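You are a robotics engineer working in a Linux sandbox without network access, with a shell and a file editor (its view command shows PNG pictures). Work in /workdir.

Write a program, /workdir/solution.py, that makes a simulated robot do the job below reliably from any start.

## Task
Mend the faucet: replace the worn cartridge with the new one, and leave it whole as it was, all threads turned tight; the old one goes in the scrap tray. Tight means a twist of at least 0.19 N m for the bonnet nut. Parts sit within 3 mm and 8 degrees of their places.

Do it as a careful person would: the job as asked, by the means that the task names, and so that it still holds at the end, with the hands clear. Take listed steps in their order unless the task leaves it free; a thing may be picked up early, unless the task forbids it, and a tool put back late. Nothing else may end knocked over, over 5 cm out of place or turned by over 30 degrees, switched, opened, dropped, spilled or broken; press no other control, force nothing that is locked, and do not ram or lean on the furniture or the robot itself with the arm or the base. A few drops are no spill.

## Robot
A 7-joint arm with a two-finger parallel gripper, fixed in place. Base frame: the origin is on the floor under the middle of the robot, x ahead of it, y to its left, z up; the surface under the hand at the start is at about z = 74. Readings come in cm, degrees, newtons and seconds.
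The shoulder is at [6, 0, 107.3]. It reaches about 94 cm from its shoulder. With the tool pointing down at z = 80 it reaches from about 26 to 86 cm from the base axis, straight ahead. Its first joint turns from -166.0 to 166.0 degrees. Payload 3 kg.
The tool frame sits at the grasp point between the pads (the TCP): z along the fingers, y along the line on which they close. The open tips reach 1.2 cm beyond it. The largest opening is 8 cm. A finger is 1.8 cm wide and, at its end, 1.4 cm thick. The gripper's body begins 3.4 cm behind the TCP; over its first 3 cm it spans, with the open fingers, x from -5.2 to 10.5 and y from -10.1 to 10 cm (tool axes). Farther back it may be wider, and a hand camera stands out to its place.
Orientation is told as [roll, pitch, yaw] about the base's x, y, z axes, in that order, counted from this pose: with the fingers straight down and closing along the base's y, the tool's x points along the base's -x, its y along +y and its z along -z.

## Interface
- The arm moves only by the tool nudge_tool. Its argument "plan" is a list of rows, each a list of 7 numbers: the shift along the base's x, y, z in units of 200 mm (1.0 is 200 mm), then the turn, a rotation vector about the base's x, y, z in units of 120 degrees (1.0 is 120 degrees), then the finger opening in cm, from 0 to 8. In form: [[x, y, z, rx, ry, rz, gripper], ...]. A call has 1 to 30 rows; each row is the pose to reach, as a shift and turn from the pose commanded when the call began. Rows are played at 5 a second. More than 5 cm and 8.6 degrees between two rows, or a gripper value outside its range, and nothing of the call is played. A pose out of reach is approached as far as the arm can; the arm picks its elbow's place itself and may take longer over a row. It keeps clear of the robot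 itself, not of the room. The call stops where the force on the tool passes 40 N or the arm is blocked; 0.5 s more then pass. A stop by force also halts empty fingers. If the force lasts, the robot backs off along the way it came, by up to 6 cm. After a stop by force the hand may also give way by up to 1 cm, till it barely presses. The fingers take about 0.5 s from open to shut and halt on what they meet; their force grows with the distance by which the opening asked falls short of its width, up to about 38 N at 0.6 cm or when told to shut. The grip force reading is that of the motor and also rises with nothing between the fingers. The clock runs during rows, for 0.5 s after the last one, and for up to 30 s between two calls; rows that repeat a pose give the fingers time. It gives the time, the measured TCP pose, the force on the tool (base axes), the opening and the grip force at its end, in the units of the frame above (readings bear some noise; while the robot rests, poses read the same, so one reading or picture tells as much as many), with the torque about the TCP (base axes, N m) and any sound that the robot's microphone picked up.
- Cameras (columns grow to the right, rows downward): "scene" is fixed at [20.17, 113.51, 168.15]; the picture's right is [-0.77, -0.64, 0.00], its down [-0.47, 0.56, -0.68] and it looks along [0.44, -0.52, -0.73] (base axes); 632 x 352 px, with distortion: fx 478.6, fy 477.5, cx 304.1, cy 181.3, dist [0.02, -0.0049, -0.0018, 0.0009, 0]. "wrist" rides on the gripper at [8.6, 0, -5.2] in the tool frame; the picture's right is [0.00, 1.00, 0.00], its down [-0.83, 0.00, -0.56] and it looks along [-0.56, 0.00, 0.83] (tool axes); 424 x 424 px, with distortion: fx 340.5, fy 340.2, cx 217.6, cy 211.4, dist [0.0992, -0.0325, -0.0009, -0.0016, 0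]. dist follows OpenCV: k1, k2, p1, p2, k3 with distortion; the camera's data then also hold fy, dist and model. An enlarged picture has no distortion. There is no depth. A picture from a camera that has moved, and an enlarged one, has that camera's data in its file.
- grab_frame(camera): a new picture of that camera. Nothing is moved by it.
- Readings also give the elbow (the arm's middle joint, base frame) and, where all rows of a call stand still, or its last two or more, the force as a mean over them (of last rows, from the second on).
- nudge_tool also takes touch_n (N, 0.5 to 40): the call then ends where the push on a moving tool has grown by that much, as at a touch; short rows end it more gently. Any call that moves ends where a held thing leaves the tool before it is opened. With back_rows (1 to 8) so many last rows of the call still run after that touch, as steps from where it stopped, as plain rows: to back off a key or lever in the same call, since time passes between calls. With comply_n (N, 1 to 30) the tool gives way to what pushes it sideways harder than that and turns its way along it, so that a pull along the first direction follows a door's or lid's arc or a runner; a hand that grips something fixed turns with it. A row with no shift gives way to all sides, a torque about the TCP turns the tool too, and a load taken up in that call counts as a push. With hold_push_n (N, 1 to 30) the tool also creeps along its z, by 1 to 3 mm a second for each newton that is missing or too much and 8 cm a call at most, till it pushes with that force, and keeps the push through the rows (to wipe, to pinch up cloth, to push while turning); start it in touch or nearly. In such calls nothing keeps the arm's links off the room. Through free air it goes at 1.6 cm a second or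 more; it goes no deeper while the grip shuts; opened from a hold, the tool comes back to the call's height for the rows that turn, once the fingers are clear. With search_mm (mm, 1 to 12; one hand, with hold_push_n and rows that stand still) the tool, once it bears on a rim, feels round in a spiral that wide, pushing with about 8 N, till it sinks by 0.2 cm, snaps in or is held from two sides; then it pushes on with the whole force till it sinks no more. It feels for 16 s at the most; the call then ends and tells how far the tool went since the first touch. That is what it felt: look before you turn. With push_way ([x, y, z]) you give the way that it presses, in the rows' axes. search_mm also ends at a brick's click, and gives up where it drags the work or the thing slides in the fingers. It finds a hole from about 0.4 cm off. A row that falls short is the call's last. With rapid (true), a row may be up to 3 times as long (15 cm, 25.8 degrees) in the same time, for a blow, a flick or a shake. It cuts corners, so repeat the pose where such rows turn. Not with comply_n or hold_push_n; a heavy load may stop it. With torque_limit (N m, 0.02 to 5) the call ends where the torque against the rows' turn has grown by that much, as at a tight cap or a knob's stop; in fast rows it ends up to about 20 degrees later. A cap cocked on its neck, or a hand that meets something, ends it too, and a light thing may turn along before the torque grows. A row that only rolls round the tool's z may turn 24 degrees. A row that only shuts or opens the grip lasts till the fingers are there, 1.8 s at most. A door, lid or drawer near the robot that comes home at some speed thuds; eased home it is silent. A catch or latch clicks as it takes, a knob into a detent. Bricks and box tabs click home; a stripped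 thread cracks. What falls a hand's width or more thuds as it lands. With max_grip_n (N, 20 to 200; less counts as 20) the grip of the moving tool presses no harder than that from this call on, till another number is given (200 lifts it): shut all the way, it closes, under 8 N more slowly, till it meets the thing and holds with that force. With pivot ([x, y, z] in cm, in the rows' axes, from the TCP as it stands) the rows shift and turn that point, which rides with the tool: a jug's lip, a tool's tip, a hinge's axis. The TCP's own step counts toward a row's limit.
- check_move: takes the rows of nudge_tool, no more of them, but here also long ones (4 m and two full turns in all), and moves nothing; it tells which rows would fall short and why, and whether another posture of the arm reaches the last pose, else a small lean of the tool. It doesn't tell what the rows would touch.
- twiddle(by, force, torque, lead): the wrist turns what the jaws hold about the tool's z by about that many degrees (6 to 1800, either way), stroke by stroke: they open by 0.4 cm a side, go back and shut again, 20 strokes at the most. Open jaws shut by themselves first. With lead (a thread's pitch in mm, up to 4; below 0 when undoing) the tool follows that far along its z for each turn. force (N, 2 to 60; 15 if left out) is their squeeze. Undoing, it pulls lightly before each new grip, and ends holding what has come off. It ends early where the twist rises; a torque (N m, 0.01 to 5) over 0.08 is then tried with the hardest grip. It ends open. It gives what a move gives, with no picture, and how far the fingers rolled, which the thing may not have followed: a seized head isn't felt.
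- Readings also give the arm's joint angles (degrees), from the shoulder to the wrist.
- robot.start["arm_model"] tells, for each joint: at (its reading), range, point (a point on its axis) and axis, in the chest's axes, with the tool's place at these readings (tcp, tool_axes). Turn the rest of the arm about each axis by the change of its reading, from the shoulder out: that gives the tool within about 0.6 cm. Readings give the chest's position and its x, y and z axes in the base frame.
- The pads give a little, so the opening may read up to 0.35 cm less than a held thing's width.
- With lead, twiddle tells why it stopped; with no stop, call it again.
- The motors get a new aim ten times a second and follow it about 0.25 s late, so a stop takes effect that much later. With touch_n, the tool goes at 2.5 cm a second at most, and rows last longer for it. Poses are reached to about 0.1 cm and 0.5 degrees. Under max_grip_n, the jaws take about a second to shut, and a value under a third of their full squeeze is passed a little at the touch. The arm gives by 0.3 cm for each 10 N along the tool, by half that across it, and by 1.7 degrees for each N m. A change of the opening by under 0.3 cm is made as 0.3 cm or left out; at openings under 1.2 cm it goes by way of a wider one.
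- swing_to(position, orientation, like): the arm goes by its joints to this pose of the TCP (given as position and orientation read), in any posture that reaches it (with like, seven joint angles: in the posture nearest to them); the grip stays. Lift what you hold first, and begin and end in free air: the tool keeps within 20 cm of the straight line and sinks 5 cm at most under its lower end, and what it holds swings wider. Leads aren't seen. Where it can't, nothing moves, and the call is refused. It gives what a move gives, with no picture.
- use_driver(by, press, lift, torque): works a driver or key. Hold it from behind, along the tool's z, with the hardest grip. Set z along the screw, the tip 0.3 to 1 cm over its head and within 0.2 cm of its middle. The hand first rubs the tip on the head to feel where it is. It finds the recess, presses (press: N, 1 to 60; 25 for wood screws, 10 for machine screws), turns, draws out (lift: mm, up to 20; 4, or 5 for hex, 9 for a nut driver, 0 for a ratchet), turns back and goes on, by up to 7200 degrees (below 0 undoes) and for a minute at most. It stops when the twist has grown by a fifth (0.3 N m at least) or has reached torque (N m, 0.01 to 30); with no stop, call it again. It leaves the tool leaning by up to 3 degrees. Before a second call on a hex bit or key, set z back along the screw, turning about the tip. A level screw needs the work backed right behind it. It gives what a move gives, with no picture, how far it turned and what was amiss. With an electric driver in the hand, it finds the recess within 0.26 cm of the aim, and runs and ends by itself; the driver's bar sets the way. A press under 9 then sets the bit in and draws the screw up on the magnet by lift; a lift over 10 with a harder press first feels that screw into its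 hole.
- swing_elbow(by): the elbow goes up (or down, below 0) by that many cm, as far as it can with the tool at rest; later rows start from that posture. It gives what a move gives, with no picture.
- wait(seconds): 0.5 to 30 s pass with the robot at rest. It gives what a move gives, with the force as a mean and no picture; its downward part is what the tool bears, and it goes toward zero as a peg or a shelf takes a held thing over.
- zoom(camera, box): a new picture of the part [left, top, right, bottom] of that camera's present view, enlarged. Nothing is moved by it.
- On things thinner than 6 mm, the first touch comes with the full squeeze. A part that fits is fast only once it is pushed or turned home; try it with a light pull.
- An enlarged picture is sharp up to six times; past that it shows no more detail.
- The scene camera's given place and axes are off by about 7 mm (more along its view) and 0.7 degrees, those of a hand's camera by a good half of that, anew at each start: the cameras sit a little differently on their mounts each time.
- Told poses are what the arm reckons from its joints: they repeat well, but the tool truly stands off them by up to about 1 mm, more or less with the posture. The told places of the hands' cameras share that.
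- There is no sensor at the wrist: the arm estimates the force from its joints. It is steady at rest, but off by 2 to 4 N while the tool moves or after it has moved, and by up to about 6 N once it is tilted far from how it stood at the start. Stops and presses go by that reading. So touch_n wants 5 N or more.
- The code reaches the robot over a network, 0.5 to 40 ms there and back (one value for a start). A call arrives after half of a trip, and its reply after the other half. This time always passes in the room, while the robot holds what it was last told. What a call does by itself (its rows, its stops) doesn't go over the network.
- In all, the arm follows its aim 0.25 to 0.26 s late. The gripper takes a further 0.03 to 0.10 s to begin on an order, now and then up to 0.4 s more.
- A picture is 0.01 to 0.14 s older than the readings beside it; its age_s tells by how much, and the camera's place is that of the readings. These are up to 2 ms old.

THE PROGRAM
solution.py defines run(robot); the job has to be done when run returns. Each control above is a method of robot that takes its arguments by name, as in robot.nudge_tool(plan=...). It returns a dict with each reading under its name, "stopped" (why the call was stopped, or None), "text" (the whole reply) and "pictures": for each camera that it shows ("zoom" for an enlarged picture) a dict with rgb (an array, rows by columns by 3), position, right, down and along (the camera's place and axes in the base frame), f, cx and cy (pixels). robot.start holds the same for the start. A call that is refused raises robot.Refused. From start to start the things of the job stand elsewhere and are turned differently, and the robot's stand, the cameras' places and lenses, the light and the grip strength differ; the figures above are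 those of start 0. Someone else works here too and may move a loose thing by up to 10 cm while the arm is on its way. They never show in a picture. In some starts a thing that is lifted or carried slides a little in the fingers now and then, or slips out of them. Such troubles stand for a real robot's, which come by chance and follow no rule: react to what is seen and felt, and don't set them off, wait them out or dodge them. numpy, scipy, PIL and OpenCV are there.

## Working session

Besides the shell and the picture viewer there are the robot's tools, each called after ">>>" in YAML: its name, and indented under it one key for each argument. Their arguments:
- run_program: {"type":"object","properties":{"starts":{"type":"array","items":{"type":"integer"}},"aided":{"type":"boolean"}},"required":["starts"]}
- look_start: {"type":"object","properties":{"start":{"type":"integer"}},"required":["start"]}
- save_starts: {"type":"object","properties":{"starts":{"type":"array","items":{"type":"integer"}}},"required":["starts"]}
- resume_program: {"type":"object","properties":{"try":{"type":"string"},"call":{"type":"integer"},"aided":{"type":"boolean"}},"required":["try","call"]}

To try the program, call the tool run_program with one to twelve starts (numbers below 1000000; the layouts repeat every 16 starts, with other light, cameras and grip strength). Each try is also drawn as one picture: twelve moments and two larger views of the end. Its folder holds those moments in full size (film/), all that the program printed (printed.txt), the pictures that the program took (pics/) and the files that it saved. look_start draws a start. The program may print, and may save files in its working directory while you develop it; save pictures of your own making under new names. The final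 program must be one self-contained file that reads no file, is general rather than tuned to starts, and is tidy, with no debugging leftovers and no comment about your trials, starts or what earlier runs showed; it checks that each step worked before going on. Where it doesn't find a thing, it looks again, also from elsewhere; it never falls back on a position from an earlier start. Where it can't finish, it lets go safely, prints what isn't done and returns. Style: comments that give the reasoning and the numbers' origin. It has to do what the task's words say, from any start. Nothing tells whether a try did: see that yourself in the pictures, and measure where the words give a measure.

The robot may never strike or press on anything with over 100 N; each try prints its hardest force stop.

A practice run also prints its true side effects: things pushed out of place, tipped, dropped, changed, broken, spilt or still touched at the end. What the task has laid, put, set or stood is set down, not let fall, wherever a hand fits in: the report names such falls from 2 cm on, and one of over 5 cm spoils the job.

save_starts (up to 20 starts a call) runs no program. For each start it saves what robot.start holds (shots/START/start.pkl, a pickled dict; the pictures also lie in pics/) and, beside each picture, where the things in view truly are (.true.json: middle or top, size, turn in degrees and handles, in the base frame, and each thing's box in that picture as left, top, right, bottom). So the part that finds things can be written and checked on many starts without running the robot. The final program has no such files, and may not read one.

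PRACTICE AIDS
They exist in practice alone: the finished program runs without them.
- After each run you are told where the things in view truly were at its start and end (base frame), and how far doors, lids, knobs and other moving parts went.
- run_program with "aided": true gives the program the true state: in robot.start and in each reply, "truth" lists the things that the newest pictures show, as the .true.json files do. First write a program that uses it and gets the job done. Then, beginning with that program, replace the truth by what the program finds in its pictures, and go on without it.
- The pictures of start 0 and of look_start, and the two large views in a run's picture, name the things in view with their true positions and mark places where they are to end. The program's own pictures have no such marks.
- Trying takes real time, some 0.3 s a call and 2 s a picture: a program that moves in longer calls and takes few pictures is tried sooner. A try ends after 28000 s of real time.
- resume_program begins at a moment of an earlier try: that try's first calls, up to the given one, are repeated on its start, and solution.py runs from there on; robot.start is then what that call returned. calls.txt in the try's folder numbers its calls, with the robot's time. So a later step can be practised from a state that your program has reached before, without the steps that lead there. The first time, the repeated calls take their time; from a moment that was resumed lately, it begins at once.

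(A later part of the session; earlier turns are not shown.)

```bash
cd /workdir && sed -n 1,420p solution.py
```

```text
"""Mends a faucet: its worn cartridge goes into the scrap tray, and a new one takes its place.

The instruction card gives the order. Handle, dome, limit ring, bonnet nut and pressure ring come
off and are put on the table; after the cartridges are changed, they go back in reverse.

The red and blue mark on the handle shows where the faucet is, and serves to calibrate the wrist
camera. Parts are then found by fitting their shapes to enlarged pictures: on the faucet, on the
table and in the fingers. Each step looks for its part, takes it, puts it somewhere and looks
again, until a look shows it where it belongs. The same loop deals with a part that has been
moved, or that has slipped out and has to be searched for and stood up.

Lengths are in cm and angles in degrees throughout.
"""
from contextlib import suppress
from dataclasses import dataclass
from functools import partial
from itertools import combinations, product

import cv2
import numpy as np
from scipy.optimize import least_squares
from scipy.spatial.transform import Rotation


    """A part slipped, moved or stuck: it has to be looked for and handled anew."""


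class Trouble(Exception):
    """A step did not work and its retries are used up."""


# ---------------------------------------------------------------- geometry

UP = np.array([0.0, 0.0, 1.0])
FINGERS_DOWN = np.diag([-1.0, 1.0, -1.0])   # tool axes at orientation [0, 0, 0]


def turn(axis, angle):
    return Rotation.from_euler(axis, angle, degrees=True).as_matrix()


def rotation(vector):
    return Rotation.from_rotvec(vector, degrees=True).as_matrix()


def rotation_vector(matrix):
    return Rotation.from_matrix(matrix).as_rotvec(degrees=True)


def norm(vector):
    return np.linalg.norm(vector, axis=-1)


def unit(vector):
    return vector / (norm(vector)[..., None] + 1e-9)


def wrap(angle, period=360.0):
    return (angle + period / 2) % period - period / 2


def heading(vector):
    return np.degrees(np.arctan2(vector[1], vector[0]))


def along(angle):
    angle = np.radians(angle)
    return np.stack([np.cos(angle), np.sin(angle), 0 * angle], -1)


def at_height(point, z):
    return np.array([point[0], point[1], z], float)


def tilt_of(axes):
    return np.degrees(np.arccos(np.clip(axes[2, 2], -1, 1)))


def turn_onto(a, b):
    """The least turn that takes one direction onto another."""
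    return rotation(unit(np.cross(a, b)) * np.degrees(np.arccos(np.clip(a @ b, -1, 1))))


def righted(axes):
    return turn_onto(axes[:, 2], UP) @ axes


def angle_between(axes, other):
    return norm(rotation_vector(axes @ other.T))


def hand(yaw, lean=0.0):
    """Tool axes: fingers down, turned by yaw, the tips swung away from the camera by lean."""
    return turn('z', yaw) @ turn('y', -lean) @ FINGERS_DOWN


def yaw_and_tilt(axes):
    """Splits tool axes into a turn about the vertical and the tilt that remains."""
    x, y, z, w = Rotation.from_matrix(axes @ FINGERS_DOWN).as_quat()
    yaw = wrap(2 * np.degrees(np.arctan2(z, w)))
    return yaw, rotation_vector(turn('z', -yaw) @ axes @ FINGERS_DOWN)


# --------------------------------------------------------------------- arm

TABLE = 74.0              # as told; the faucet's measured height corrects it
OPEN = 8.0
ROW_TURN = 8.0            # a row may turn 8.6 degrees
ROWS_PER_CALL = 20        # keeps a call's whole turn under 180 degrees
WRIST_TURN = (-100, 200)  # hand yaw less bearing: the last joint's range, with a margin
# From the arm's model: the wrist's centre lies 20.7 behind the TCP and 8.8 beside the tool's
# axis, and upper arm and forearm together are 71.9 long.
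WRIST_BEHIND, WRIST_BESIDE, ARM_LENGTH = 20.7, 8.8, 71.9


class Arm:
    """Moves to absolute poses; the robot's rows are relative to its last commanded pose."""

    def __init__(self, robot):
        self.robot = robot
        start = robot.start
        self.shoulder = (np.array(start['chest position'])
                         + np.array(start['arm_model']['point'][1]) @ np.array(start['chest axes']))
        self.opening = OPEN
        self.cramped = False      # a move has fallen short since the posture was last renewed
        self.note(start)
        self.aim = (self.p, self.axes)

    def note(self, reply):
        """Keeps a reply's readings."""
        self.p = np.array(reply['position'], float)
        self.axes = turn('xyz', reply['orientation']) @ FINGERS_DOWN
        self.width = reply['grip_width']
        self.force = np.array(reply['contact_force'], float)
        self.torque = np.array(reply['wrist_torque'], float)
        self.joints = reply['joint angles']
        self.stopped = reply['stopped']
        self.text = reply['text']
        self.fell_short = 'out of reach' in self.text

    def bearing(self, point):
        return heading(point - self.shoulder)

    def radius(self, point):
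        return norm((point - self.shoulder)[:2])

    def around(self, bearing, radius, z):
        return at_height(self.shoulder + radius * along(bearing), z)

    def wrist_turn(self, point, axes):
        """Hand yaw less bearing, unwrapped about the middle of the last joint's range."""
        middle = np.mean(WRIST_TURN)
        return middle + wrap(yaw_and_tilt(axes)[0] - self.bearing(point) - middle)

    def reaches(self, point, axes, margin=0.6):
        fingers = axes[:, 2]
        to_shoulder = self.shoulder - (point - WRIST_BEHIND * fingers)
        beside = to_shoulder - (to_shoulder @ fingers) * fingers
        stretch = norm(to_shoulder - WRIST_BESIDE * beside / norm(beside))
        return (stretch < ARM_LENGTH - margin and self.radius(point) > 24
                and WRIST_TURN[0] <= self.wrist_turn(point, axes) <= WRIST_TURN[1])

    def play(self, poses, **options):
        """Plays poses as rows. True if the arm got to the last one."""
        for first in range(0, len(poses), ROWS_PER_CALL):
            batch = poses[first:first + ROWS_PER_CALL]
            p0, axes0 = self.aim
            rows = [np.r_[(p - p0) / 20, rotation_vector(axes @ axes0.T) / 120, self.opening].tolist()
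                    for p, axes in batch]
            self.note(self.robot.nudge_tool(plan=rows, **options))
            self.aim = batch[-1]
            if self.stopped or self.fell_short:
                self.cramped |= self.fell_short
                way = batch[-1][0] - p0
                if 'touch_n' in options and "row's line" in (self.stopped or ''):
                    # After a touch the command stays on the straight line that was being followed.
                    self.aim = (p0 + way * ((self.p - p0) @ way) / (way @ way), batch[-1][1])
                else:
                    self.aim = (self.p, self.axes)
                return False
        return True

    def trust_readings(self, share):
        """Moves the reckoned command toward the reading. In free air the two differ only by the
        arm's scatter of about 0.06, so a share of a quarter averages that out and stops drift."""
        p, axes = self.aim
        if norm(self.p - p) > 0.3:
            share = 1.0
        self.aim = (p + share * (self.p - p), rotation(share * rotation_vector(self.axes @ axes.T)) @ axes)

    def follow(self, waypoints, step, settle=0, **options):
        """Goes straight from pose to pose, by rows of at most step."""
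        poses = [self.aim]
        for point, axes in waypoints:
            p0, axes0 = poses[-1]
            spin = rotation_vector(axes @ axes0.T)
            count = int(np.ceil(max(norm(point - p0) / step, norm(spin) / ROW_TURN) - 1e-3))
            poses += [(p0 + (point - p0) * row / count, rotation(spin * row / count) @ axes0)
                      for row in range(1, count + 1)]
        return self.play(poses[1:] + poses[-1:] * settle, **options)

    def line(self, point, axes=None, step=2.5, settle=0, **options):
        return self.follow([(point, self.aim[1] if axes is None else axes)], step, settle, **options)

    def way_round(self, point, axes):
        """Poses round the base to a goal, the wrist turning the way that stays within its range."""
        def polar(p, a):
            return np.r_[self.bearing(p), self.radius(p), p[2], self.wrist_turn(p, a), yaw_and_tilt(a)[1]]
        begin, end = polar(*self.aim), polar(point, axes)
        end[0] = begin[0] + wrap(end[0] - begin[0])
        change = end - begin
        length = norm([np.radians(change[0]) * max(begin[1], end[1]), change[1], change[2]])
        spin = np.hypot(change[0] + change[3], norm(change[4:]))
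        count = int(max(1, np.ceil(length / 3), np.ceil(spin / (ROW_TURN - 0.5))))
        return [(self.around(*q[:3]), turn('z', q[0] + q[3]) @ rotation(q[4:]) @ FINGERS_DOWN)
                for q in np.linspace(begin, end, count + 1)]

    def arc(self, point, axes, settle=0):
        arrived = self.follow(self.way_round(point, axes), 3.5, settle)
        self.trust_readings(0.25)
        return arrived

    def unwind(self, bearing):
        """Goes high and takes the plain posture, elbow up. The arm picks its elbow's place itself,
        and over many moves it can wind its first and third joints against each other to their ends."""
        self.line(self.p + 12 * UP, self.axes)
        self.line(self.around(self.bearing(self.p), min(self.radius(self.p), 62), TABLE + 36))
        with suppress(self.robot.Refused):
            self.note(self.robot.swing_to(position=self.around(bearing, 62, TABLE + 36).tolist(),
                                          orientation=[0, 0, bearing], like=[bearing, 15, 0, 95, 0, 70, 0]))
        self.aim, self.cramped = (self.p, self.axes), False

    def grip(self, opening, **options):
        self.opening = float(np.clip(opening, 0, OPEN))
        self.play([self.aim] * 3, **options)

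    def roll(self, angle, rise=0.0, step=ROW_TURN, **options):
        """Turns the hand about the vertical, rising steadily as it goes."""
        p, axes = self.aim
        count = int(np.ceil(abs(angle) / step))
        return self.play([(p + rise * s * UP, turn('z', angle * s) @ axes)
                          for s in np.arange(1, count + 1) / count], **options)


# ----------------------------------------------------------------- cameras

class View:
    """An undistorted picture and the pinhole camera that took it."""

    def __init__(self, picture, origin, axes):
        self.rgb = np.asarray(picture['rgb'])
        self.f = picture['f']
        self.centre = np.array([picture['cx'], picture['cy']])
        self.origin, self.axes = origin, axes
        self.fields = {}      # maps worked out from the picture
        self.others = []      # (shape, pose) of bodies that may hide the one looked for
        if 'dist' in picture:
            self.f *= 1.04      # crops the border that undistorting leaves empty
            lens, pinhole = (np.array([[fx, 0, self.centre[0]], [0, fy, self.centre[1]], [0, 0, 1]])
                             for fx, fy in ((picture['f'], picture['fy']), (self.f, self.f)))
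            maps = cv2.initUndistortRectifyMap(lens, np.array(picture['dist'], float), None, pinhole,
                                               self.rgb.shape[1::-1], cv2.CV_32FC1)
            self.rgb = cv2.remap(self.rgb, *maps, cv2.INTER_LINEAR, borderMode=cv2.BORDER_REPLICATE)

    def project(self, points):
        seen = (points - self.origin) @ self.axes
        return self.f * seen[..., :2] / np.maximum(seen[..., 2:], 0.1) + self.centre

    def rays(self, pixels):
        flat = (np.asarray(pixels, float) - self.centre) / self.f
        return np.concatenate([flat, np.ones_like(flat[..., :1])], -1) @ self.axes.T

    def on_level(self, pixels, z):
        """Where the pixels' rays meet the level z (very far away if they never do)."""
        rays = self.rays(pixels)
        return self.origin + rays * (z - self.origin[2]) / np.minimum(rays[..., 2:], -1e-3)

    def shows(self, pixels, border=2):
        height, width = self.rgb.shape[:2]
        return ((pixels >= border) & (pixels <= [width - 1 - border, height - 1 - border])).all(-1)


def sample(image, pixels):
    """The image's values at any array of sub-pixel places."""
    flat = np.asarray(pixels, np.float32).reshape(-1, 2)
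    padded = np.zeros(((len(flat) // 1024 + 1) * 1024, 2), np.float32)    # remap wants short rows
    padded[:len(flat)] = flat
    values = cv2.remap(image, padded.reshape(-1, 1024, 2), None, cv2.INTER_LINEAR)
    return values.reshape(len(padded), -1)[:len(flat)].reshape(pixels.shape[:-1] + image.shape[2:])


def told_pose(picture):
    u, _, vt = np.linalg.svd(np.array([picture['right'], picture['down'], picture['along']], float).T)
    return np.array(picture['position'], float), u @ vt


class Eye:
    """The wrist camera. Its place on the hand starts as told and is then calibrated."""

    def __init__(self, robot, arm):
        self.robot, self.arm = robot, arm
        self.lens = robot.start['pictures']['wrist']
        origin, axes = told_pose(self.lens)
        self.told = (arm.axes.T @ (origin - arm.p), arm.axes.T @ axes)
        self.offset, self.axes = self.told

    def view(self, picture):
        view = View(picture, self.arm.p + self.arm.axes @ self.offset, self.arm.axes @ self.axes)
        view.tool, view.width = (self.arm.p, self.arm.axes), self.arm.width
        return view

    def look(self):
        return self.view(self.robot.grab_frame(camera='wrist')['pictures']['wrist'])

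    def zoom(self, point, radius):
        """An enlarged picture of what lies within radius of a point."""
        seen = (self.arm.axes.T @ (point - self.arm.p) - self.offset) @ self.axes
        size = np.array(np.shape(self.lens['rgb'])[1::-1])
        depth = max(seen[2], 1.0)
        middle = self.lens['f'] * seen[:2] / depth + [self.lens['cx'], self.lens['cy']]
        half = np.clip(self.lens['f'] * radius / depth, size.min() / 12, size.min() / 2)   # sharp up to 6 times
        middle = np.clip(middle, half, size - half)
        box = np.r_[middle - half, middle + half].round().astype(int).tolist()
        return self.view(self.robot.zoom(camera='wrist', box=box)['pictures']['zoom'])

    def facing(self, point, axes, distance, right=0.0, down=0.0):
        """The TCP's place that puts a point in the middle of the picture, or that far beside
        it, as shares of the distance."""
        return point - axes @ (self.offset + distance * self.axes @ [right, down, 1])


def shares(rgb):
    """Red, green and blue as shares of their sum; the 20 keeps dark noise colourless."""
    values = np.asarray(rgb, np.float32)
    return np.moveaxis(values / (values.sum(-1, keepdims=True) + 20), -1, 0)


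def is_blue(rgb):
    r, g, b = shares(rgb)
    return (b - r > 0.13) & (b > g)


def is_red(rgb):
    # Wood, brass and brown have green midway between red and blue; in red paint it falls short.
    r, g, b = shares(rgb)
    return (r - 2 * g + b > 0.17) & (r > 1.3 * b)


def patches(view, mask, z, least=4):
    """The mask's connected patches as (pixel, point, area in cm2), taken to lie level at z."""
    count, _, stats, centres = cv2.connectedComponentsWithStats(mask.astype(np.uint8))
    found = []
    for pixels, centre in zip(stats[1:, cv2.CC_STAT_AREA], centres[1:]):
        if pixels >= least:
            point, right, down = view.on_level(centre + [[0, 0], [1, 0], [0, 1]], z)
            found.append((centre, point, pixels * norm(np.cross(right - point, down - point))))
    return found


# ------------------------------------------- finding the faucet by its mark
# The handle's top bears a blue and a red square side by side.

MARK_HEIGHT = 20.79       # over the table, on the whole faucet
MARK_PITCH, MARK_AREA = 0.6, 0.33


def find_marks(view, z, slack=1.5):
    """Pairs of a blue and a red patch that have the mark's size, within a factor of slack."""
    def squares(mask):
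        return [p for p in patches(view, mask, z) if slack ** -2.5 < p[2] / MARK_AREA < slack ** 2]
    reds = squares(is_red(view.rgb))
    return [(np.array([blue[0], red[0]]), np.array([blue[1], red[1]]))
            for blue in squares(is_blue(view.rgb)) for red in reds
            if 1 / slack < norm(blue[1] - red[1]) / MARK_PITCH < slack]


def nearest_mark(view, point, within, slack=1.3):
    marks = [m for m in find_marks(view, point[2], slack) if norm(m[1].mean(0) - point) < within]
    return min(marks, key=lambda m: norm(m[1].mean(0) - point), default=None)


def fit_mount(eye, sightings, squares):
    """Fits the camera's place on the hand and the mark's place to all sightings of the mark."""
    def mount(x):
        return eye.told[0] + x[:3], eye.told[1] @ rotation(x[3:6])

    def misses(x):
        offset, axes = mount(x)
        out = []
        for view, pixels in sightings:
            p, tool = view.tool
            seen = ((x[6:].reshape(2, 3) - p) @ tool - offset) @ axes
            out.append(seen[:, :2] - (pixels - view.centre) / view.f * seen[:, 2:])
        return np.ravel(out)

    def residuals(x):
        # Weights: a sighting is good to 0.02; the mount is told to about 0.7 and 0.5 degrees;
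        # the two squares lie level; their height is known to about 1.
        return np.r_[misses(x) / 0.02, x[:3] / 0.7, x[3:6] / 0.5, (x[8] - x[11]) / 0.02, x[8] - squares[0, 2]]

    x = least_squares(residuals, np.r_[np.zeros(6), squares.ravel()]).x
    x = least_squares(residuals, x, loss='soft_l1', f_scale=2).x
    return mount(x), x[6:].reshape(2, 3), np.sqrt(np.mean(misses(x) ** 2))


def calibrate(arm, eye, squares):
    """Looks at the mark from all round. Returns the two squares' places, or None if it is no mark.

    Turning and leaning the hand show where the camera sits across its view, sightings near the
    picture's edges show where it sits along it, and near against far views tell a turned
    camera from a shifted one."""
    guess = squares
    sightings = []
    plan = [(0, 0, 24, 0, 0), (0, 20, 17, 0, 0), (0, 0, 15, 0, 0), (0, 0, 15, 0.4, 0), (0, 0, 15, -0.4, 0),
            (0, 0, 14, 0, -0.4), (-80, 0, 15, 0, 0), (90, 0, 15, 0.4, 0), (90, 20, 17, -0.4, 0), (90, -20, 17, 0, 0),
            (180, 0, 15, 0, 0), (180, -20, 17, 0, 0), (180, -10, 26, 0, 0)]
    for wrist, lean, distance, right, down in plan:
        mark = squares.mean(0)
        bearing = arm.bearing(mark)
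```

>>> run_program:
  starts: [200,201,202,203,204,205,206,207,208,209,210,211]

```text
start 200: the program ran to its end; ended at 724 s after 413 calls; force stops 0; side effects: none; picture: runs/046_start200/film.png
truly, at the start (base frame, cm): new cartridge middle [61.1, 48.6, 78.1], turned -154.0 degrees; faucet handle middle [46.9, 54.0, 93.2], turned -45.0 degrees; trim dome middle [49.5, 56.6, 88.7], turned -45.0 degrees; scrap tray top [73.5, 33.9, 74.4], turned -45.0 degrees
truly, at the end (base frame, cm): faucet handle middle [47.0, 54.0, 93.3], turned -45.0 degrees; trim dome middle [49.5, 56.6, 88.7], turned -44.0 degrees; worn cartridge middle [73.5, 33.9, 78.5], turned -53.0 degrees; scrap tray top [73.5, 33.9, 74.4], turned -45.0 degrees
the bonnet nut holds 0.29 N m
the faucet is mended

start 201: the program ran to its end; ended at 760 s after 435 calls; force stops 0; side effects: none; picture: runs/046_start201/film.png
truly, at the start (base frame, cm): new cartridge middle [68.5, 32.4, 78.1], turned 165.0 degrees; faucet handle middle [61.4, 45.0, 93.2], turned -90.0 degrees; trim dome middle [65.0, 45.0, 88.7], turned -90.0 degrees; scrap tray top [66.0, 12.0, 74.4], turned -90.0 degrees
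truly, at the end (base frame, cm): faucet handle middle [61.4, 45.0, 93.3], turned -90.0 degrees; trim dome middle [65.0, 45.0, 88.7], turned -90.0 degrees; worn cartridge middle [66.0, 11.9, 78.5], turned -90.0 degrees; scrap tray top [66.0, 12.0, 74.4], turned -90.0 degrees
the pressure ring is no longer where it was; trying again
the bonnet nut holds 0.39 N m
the faucet is mended

start 202: the program ran to its end; ended at 746 s after 430 calls; force stops 0; side effects: none; picture: runs/046_start202/film.png
truly, at the start (base frame, cm): new cartridge middle [82.6, 31.4, 78.1], turned -119.0 degrees; faucet handle middle [66.4, 45.0, 93.2], turned -90.0 degrees; trim dome middle [70.0, 45.0, 88.7], turned -90.0 degrees; scrap tray top [71.0, 12.0, 74.4], turned -90.0 degrees
truly, at the end (base frame, cm): faucet handle middle [66.4, 45.0, 93.3], turned -90.0 degrees; trim dome middle [70.0, 45.0, 88.7], turned -90.0 degrees; worn cartridge middle [71.0, 12.0, 78.5], turned -90.0 degrees; scrap tray top [71.0, 12.0, 74.4], turned -90.0 degrees
the bonnet nut holds 0.49 N m
the faucet is mended

start 203: the program ran to its end; ended at 762 s after 440 calls; force stops 0; side effects: none; picture: runs/046_start203/film.png
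truly, at the start (base frame, cm): new cartridge middle [58.2, 40.5, 78.1], turned 43.0 degrees; faucet handle middle [61.4, 45.0, 93.2], turned -90.0 degrees; trim dome middle [65.0, 45.0, 88.7], turned -90.0 degrees; scrap tray top [66.0, 12.0, 74.4], turned -90.0 degrees
truly, at the end (base frame, cm): faucet handle middle [61.4, 45.0, 93.3], turned -90.0 degrees; trim dome middle [65.0, 45.0, 88.7], turned -89.0 degrees; worn cartridge middle [66.0, 11.9, 78.5], turned -90.0 degrees; scrap tray top [66.0, 12.0, 74.4], turned -90.0 degrees
the pressure ring is no longer where it was; trying again
the bonnet nut holds 0.48 N m
the faucet is mended

start 204: the program ran to its end; ended at 719 s after 416 calls; force stops 0; side effects: none; picture: runs/046_start204/film.png
truly, at the start (base frame, cm): new cartridge middle [74.6, 26.3, 78.1], turned 135.0 degrees; faucet handle middle [66.4, 40.0, 93.2], turned -90.0 degrees; trim dome middle [70.0, 40.0, 88.7], turned -90.0 degrees; scrap tray top [71.0, 7.0, 74.4], turned -90.0 degrees
truly, at the end (base frame, cm): faucet handle middle [66.4, 40.0, 93.3], turned -90.0 degrees; trim dome middle [70.0, 40.0, 88.7], turned -90.0 degrees; worn cartridge middle [71.0, 6.9, 78.5], turned -90.0 degrees; scrap tray top [71.0, 7.0, 74.4], turned -90.0 degrees
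the bonnet nut holds 0.37 N m
the faucet is mended

start 205: the program ran to its end; ended at 734 s after 416 calls; force stops 0; side effects: none; picture: runs/046_start205/film.png
truly, at the start (base frame, cm): new cartridge middle [71.6, 21.1, 78.1], turned 133.0 degrees; faucet handle middle [66.4, 40.0, 93.2], turned -90.0 degrees; trim dome middle [70.0, 40.0, 88.7], turned -90.0 degrees; scrap tray top [71.0, 7.0, 74.4], turned -90.0 degrees
truly, at the end (base frame, cm): faucet handle middle [66.4, 40.0, 93.3], turned -90.0 degrees; trim dome middle [70.0, 40.0, 88.7], turned -90.0 degrees; worn cartridge middle [71.1, 7.0, 78.5], turned -90.0 degrees; scrap tray top [71.0, 7.0, 74.4], turned -90.0 degrees
the bonnet nut holds 0.38 N m
the faucet is mended

start 206: the program ran to its end; ended at 755 s after 433 calls; force stops 0; side effects: none; picture: runs/046_start206/film.png
truly, at the start (base frame, cm): new cartridge middle [25.6, 68.9, 78.1], turned 52.0 degrees; faucet handle middle [10.0, 66.4, 93.2], turned 0.0 degrees; trim dome middle [10.0, 70.0, 88.7], turned 0.0 degrees; scrap tray top [37.5, 67.7, 74.4], turned 77.0 degrees
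truly, at the end (base frame, cm): faucet handle middle [10.0, 66.4, 93.3], turned 0.0 degrees; trim dome middle [10.0, 70.0, 88.7], turned 0.0 degrees; worn cartridge middle [38.5, 67.3, 78.5], turned 6.0 degrees; scrap tray top [37.5, 67.7, 74.4], turned 77.0 degrees
the pressure ring slipped out of the fingers; trying again
the bonnet nut holds 0.56 N m
the faucet is mended

start 207: the program ran to its end; ended at 750 s after 430 calls; force stops 0; side effects: none; picture: runs/046_start207/film.png
truly, at the start (base frame, cm): new cartridge middle [75.4, 34.4, 78.1], turned 74.0 degrees; faucet handle middle [61.4, 45.0, 93.2], turned -90.0 degrees; trim dome middle [65.0, 45.0, 88.7], turned -90.0 degrees; scrap tray top [61.4, 25.2, 74.4], turned -99.0 degrees
truly, at the end (base frame, cm): faucet handle middle [61.4, 45.0, 93.3], turned -90.0 degrees; trim dome middle [65.0, 45.0, 88.7], turned -91.0 degrees; worn cartridge middle [61.3, 25.2, 78.5], turned -60.0 degrees; scrap tray top [61.4, 25.2, 74.4], turned -99.0 degrees; scrap tray middle [61.4, 25.2, 75.5], turned -99.0 degrees
the worn cartridge slipped out of the fingers; trying again
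the bonnet nut holds 0.40 N m
the faucet is mended

start 208: the program ran to its end; ended at 726 s after 419 calls; force stops 0; side effects: none; picture: runs/046_start208/film.png
truly, at the start (base frame, cm): new cartridge middle [73.1, 33.8, 78.1], turned 94.0 degrees; faucet handle middle [61.4, 50.0, 93.2], turned -90.0 degrees; trim dome middle [65.0, 50.0, 88.7], turned -90.0 degrees; scrap tray top [53.7, 34.6, 74.4], turned 100.0 degrees
truly, at the end (base frame, cm): faucet handle middle [61.4, 50.0, 93.3], turned -90.0 degrees; trim dome middle [65.0, 50.0, 88.7], turned -90.0 degrees; worn cartridge middle [53.7, 34.5, 78.5], turned -91.0 degrees; scrap tray top [53.7, 34.6, 74.4], turned 100.0 degrees; scrap tray middle [53.7, 34.6, 75.5], turned 100.0 degrees
the bonnet nut holds 0.48 N m
the faucet is mended

start 209: the program ran to its end; ended at 716 s after 421 calls; force stops 0; side effects: none; picture: runs/046_start209/film.png
truly, at the start (base frame, cm): new cartridge middle [29.7, 50.8, 78.1], turned 50.0 degrees; faucet handle middle [20.0, 66.4, 93.2], turned 0.0 degrees; trim dome middle [20.0, 70.0, 88.7], turned 0.0 degrees; scrap tray top [35.9, 64.0, 74.4], turned -2.0 degrees
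truly, at the end (base frame, cm): faucet handle middle [20.0, 66.4, 93.3], turned 0.0 degrees; trim dome middle [20.0, 70.0, 88.7], turned 0.0 degrees; worn cartridge middle [35.8, 64.0, 78.5], turned 0.0 degrees; scrap tray top [35.9, 64.0, 74.4], turned -2.0 degrees
the bonnet nut holds 0.52 N m
the faucet is mended

start 210: the program ran to its end; ended at 729 s after 419 calls; force stops 0; side effects: none; picture: runs/046_start210/film.png
truly, at the start (base frame, cm): new cartridge middle [60.7, 14.9, 78.1], turned 143.0 degrees; faucet handle middle [61.4, 35.0, 93.2], turned -90.0 degrees; trim dome middle [65.0, 35.0, 88.7], turned -90.0 degrees; scrap tray top [66.0, 2.0, 74.4], turned -90.0 degrees
truly, at the end (base frame, cm): faucet handle middle [61.4, 35.0, 93.3], turned -90.0 degrees; trim dome middle [65.0, 35.0, 88.7], turned -91.0 degrees; worn cartridge middle [66.0, 2.0, 78.5], turned -90.0 degrees; scrap tray top [66.0, 2.0, 74.4], turned -90.0 degrees
the bonnet nut holds 0.41 N m
the faucet is mended

start 211: the program ran to its end; ended at 861 s after 493 calls; force stops 0; side effects: none; picture: runs/046_start211/film.png
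truly, at the start (base frame, cm): new cartridge middle [62.4, 30.1, 78.1], turned -74.0 degrees; faucet handle middle [54.0, 46.9, 93.2], turned -45.0 degrees; trim dome middle [56.6, 49.5, 88.7], turned -45.0 degrees; scrap tray top [80.6, 26.9, 74.4], turned -45.0 degrees
truly, at the end (base frame, cm): faucet handle middle [54.0, 46.9, 93.3], turned -45.0 degrees; trim dome middle [56.6, 49.5, 88.7], turned -46.0 degrees; worn cartridge middle [80.7, 26.9, 78.5], turned -45.0 degrees; scrap tray top [80.6, 26.8, 74.4], turned -45.0 degrees
the new cartridge slipped out of the fingers; trying again
the arm was stopped on its way; trying again
the bonnet nut holds 0.54 N m
the limit ring is no longer where it was; trying again
the faucet is mended
```

View /workdir/runs/046_start211/film.png

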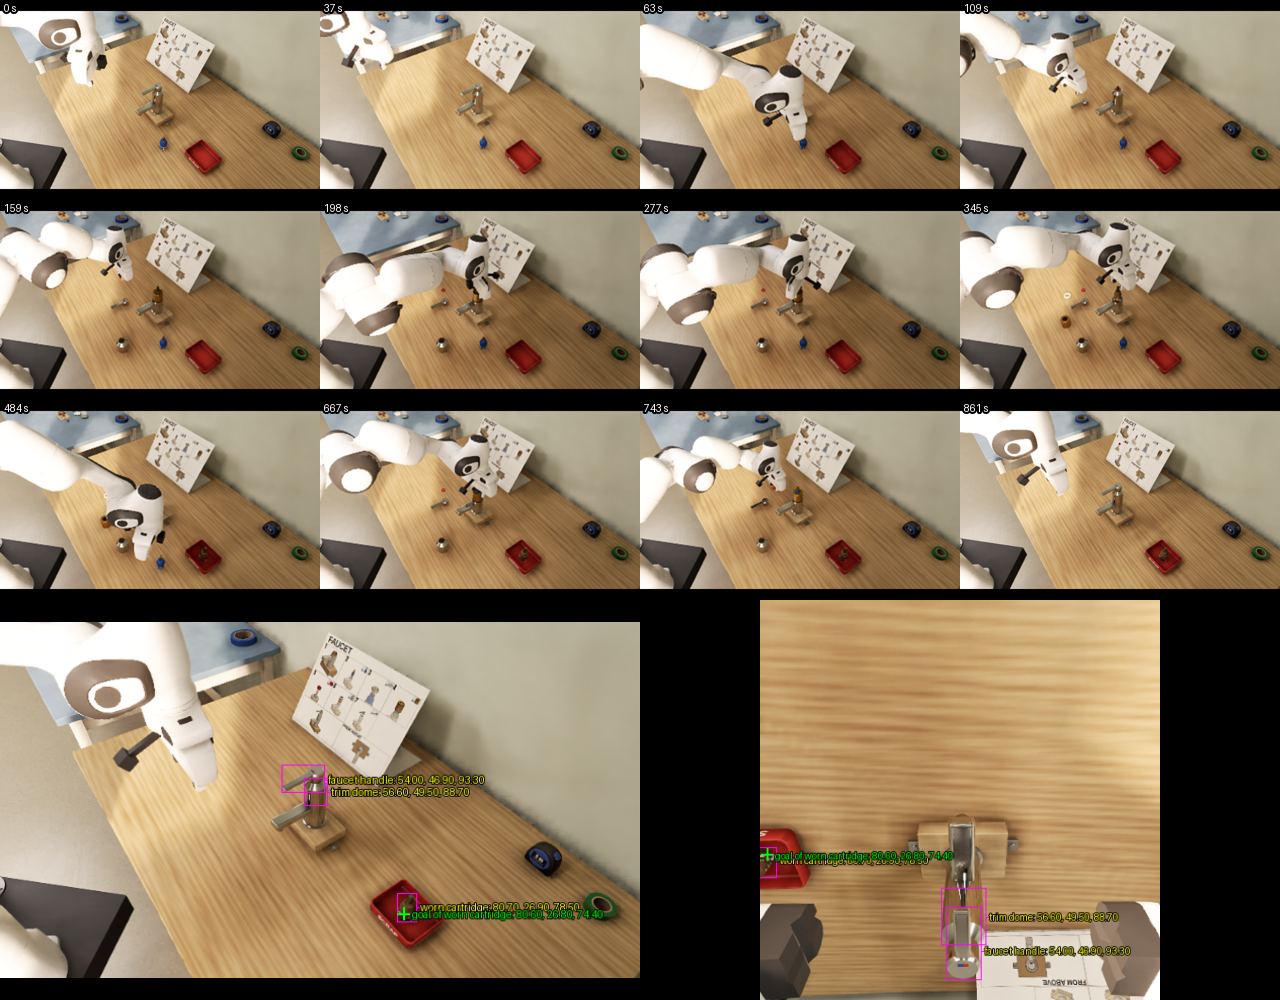

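```bash
cd /workdir && ls runs/046_start211 && grep -n -i -E "stop|block|thud|crack|left" runs/046_start211/calls.txt | cut -c1-260 | head -50; head -5 runs/046_start211/calls.txt | cut -c1-300
```

```text
calls.txt
film
film.png
pics
printed.txt
solution.py
1 2.1 s nudge_tool
2 2.2 s grab_frame
3 2.2 s zoom
4 3.8 s nudge_tool
5 3.8 s zoom
```

```bash
cd /workdir && grep -n "stopped on its way" -B22 -A6 solution.py | sed -n 1,120p; sed -n '/^2[0-9][0-9] /p' runs/046_start211/calls.txt | tr '\n' ';' | cut -c1-3500; ls runs/046_start211/pics | wc -l
```

```text
1083-
1084-    # ---- moving
1085-
1086-    def body(self):
1087-        """Points on the hand and on what it holds, in tool axes."""
1088-        load = [placed(self.hold, self.held.shape.points[::4])] if self.held else []
1089-        return np.vstack([HAND_BODY, finger_points(max(self.arm.opening, self.arm.width)), *load])
1090-
1091-    def check(self, arrived):
1092-        """Ends the step if the load is gone or the arm did not get where it was sent."""
1093-        arm, bench = self.arm, self.bench
1094-        if self.held and not arrived:
1095-            arm.note(self.robot.wait(seconds=1.0))
1096-        # Fingers that lose a part may close on something thinner instead, such as the stem.
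1097-        if self.held and arm.width < max(min(self.gripped, self.held.width) - 0.5, SHUT):
1098-            part, self.held = self.held, None
1099-            self.fallen.add(part)
1100-            # Until it is seen again, take it to be where it would be most in the way.
1101-            near_post = norm((arm.p - bench.foot)[:2]) < 8
1102-            bench.poses[part] = (bench.foot + STEM_TOP * UP if near_post else at_height(arm.p, bench.level), UPRIGHT)
1103-            raise Again(f'the {part.name} slipped out of the fingers')
1104-        if not arrived:
1105:            raise Again('the arm was stopped on its way')
1106-
1107-    def travel(self, point, axes):
1108-        """Goes to a pose: up, round the base as low as is safe, and down."""
1109-        arm = self.arm
1110-        if norm((point - arm.aim[0])[:2]) < 1.5 and angle_between(axes, arm.aim[1]) < 10:
1111-            way = [(at_height(point, max(point[2], arm.aim[0][2])), axes)]
200 351.8 s nudge_tool;201 355.4 s nudge_tool;202 355.5 s zoom;203 355.5 s zoom;204 357.9 s nudge_tool;205 357.9 s zoom;206 359.9 s nudge_tool;207 362.5 s nudge_tool;208 365.5 s nudge_tool;209 366.2 s nudge_tool;210 367.6 s nudge_tool;211 368.9 s nudge_tool;212 371.1 s nudge_tool;213 371.2 s zoom;214 373.1 s nudge_tool;215 373.1 s zoom;216 375.9 s nudge_tool;217 376.0 s zoom;218 378.1 s nudge_tool;219 378.2 s zoom;220 380.8 s nudge_tool;221 380.8 s zoom;222 384.1 s nudge_tool;223 384.1 s zoom;224 385.6 s nudge_tool;225 386.9 s nudge_tool;226 386.9 s zoom;227 390.8 s nudge_tool;228 392.4 s wait;229 393.7 s nudge_tool;230 395.1 s nudge_tool;231 397.6 s nudge_tool;232 397.7 s zoom;233 404.6 s nudge_tool;234 404.6 s grab_frame;235 404.7 s zoom;236 410.4 s nudge_tool;237 410.4 s grab_frame;238 410.6 s zoom;239 416.0 s nudge_tool;240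 416.1 s grab_frame;241 416.2 s zoom;242 420.7 s nudge_tool;243 420.8 s grab_frame;244 420.9 s zoom;245 425.6 s nudge_tool;246 425.6 s zoom;247 429.0 s nudge_tool;248 429.1 s zoom;249 436.1 s nudge_tool;250 436.1 s zoom;251 438.8 s nudge_tool;252 438.8 s zoom;253 441.1 s nudge_tool;254 441.1 s zoom;255 442.5 s nudge_tool;256 443.9 s nudge_tool;257 443.9 s zoom;258 445.2 s zoom;259 450.4 s nudge_tool;260 450.4 s zoom;261 453.2 s nudge_tool;262 455.7 s nudge_tool;263 458.5 s nudge_tool;264 459.3 s nudge_tool;265 460.6 s nudge_tool;266 462.1 s nudge_tool;267 463.5 s nudge_tool;268 464.5 s nudge_tool;269 465.3 s nudge_tool;270 468.3 s nudge_tool;271 470.6 s swing_to;272 475.1 s nudge_tool;273 476.3 s nudge_tool;274 476.3 s zoom;275 478.6 s nudge_tool;276 478.7 s grab_frame;277 478.8 s zoom;278 484.1 s nudge_tool;279 484.1 s zoom;280 487.4 s nudge_tool;281 487.4 s zoom;282 494.0 s nudge_tool;283 494.1 s zoom;284 496.7 s nudge_tool;285 496.7 s zoom;286 500.0 s nudge_tool;287 500.0 s zoom;288 501.5 s nudge_tool;289 502.8 s nudge_tool;290 502.9 s zoom;291 508.3 s nudge_tool;292 508.3 s zoom;293 510.9 s nudge_tool;294 515.3 s nudge_tool;295 516.0 s nudge_tool;296 517.4 s nudge_tool;297 518.7 s nudge_tool;298 521.5 s nudge_tool;299 521.5 s zoom;
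270
```

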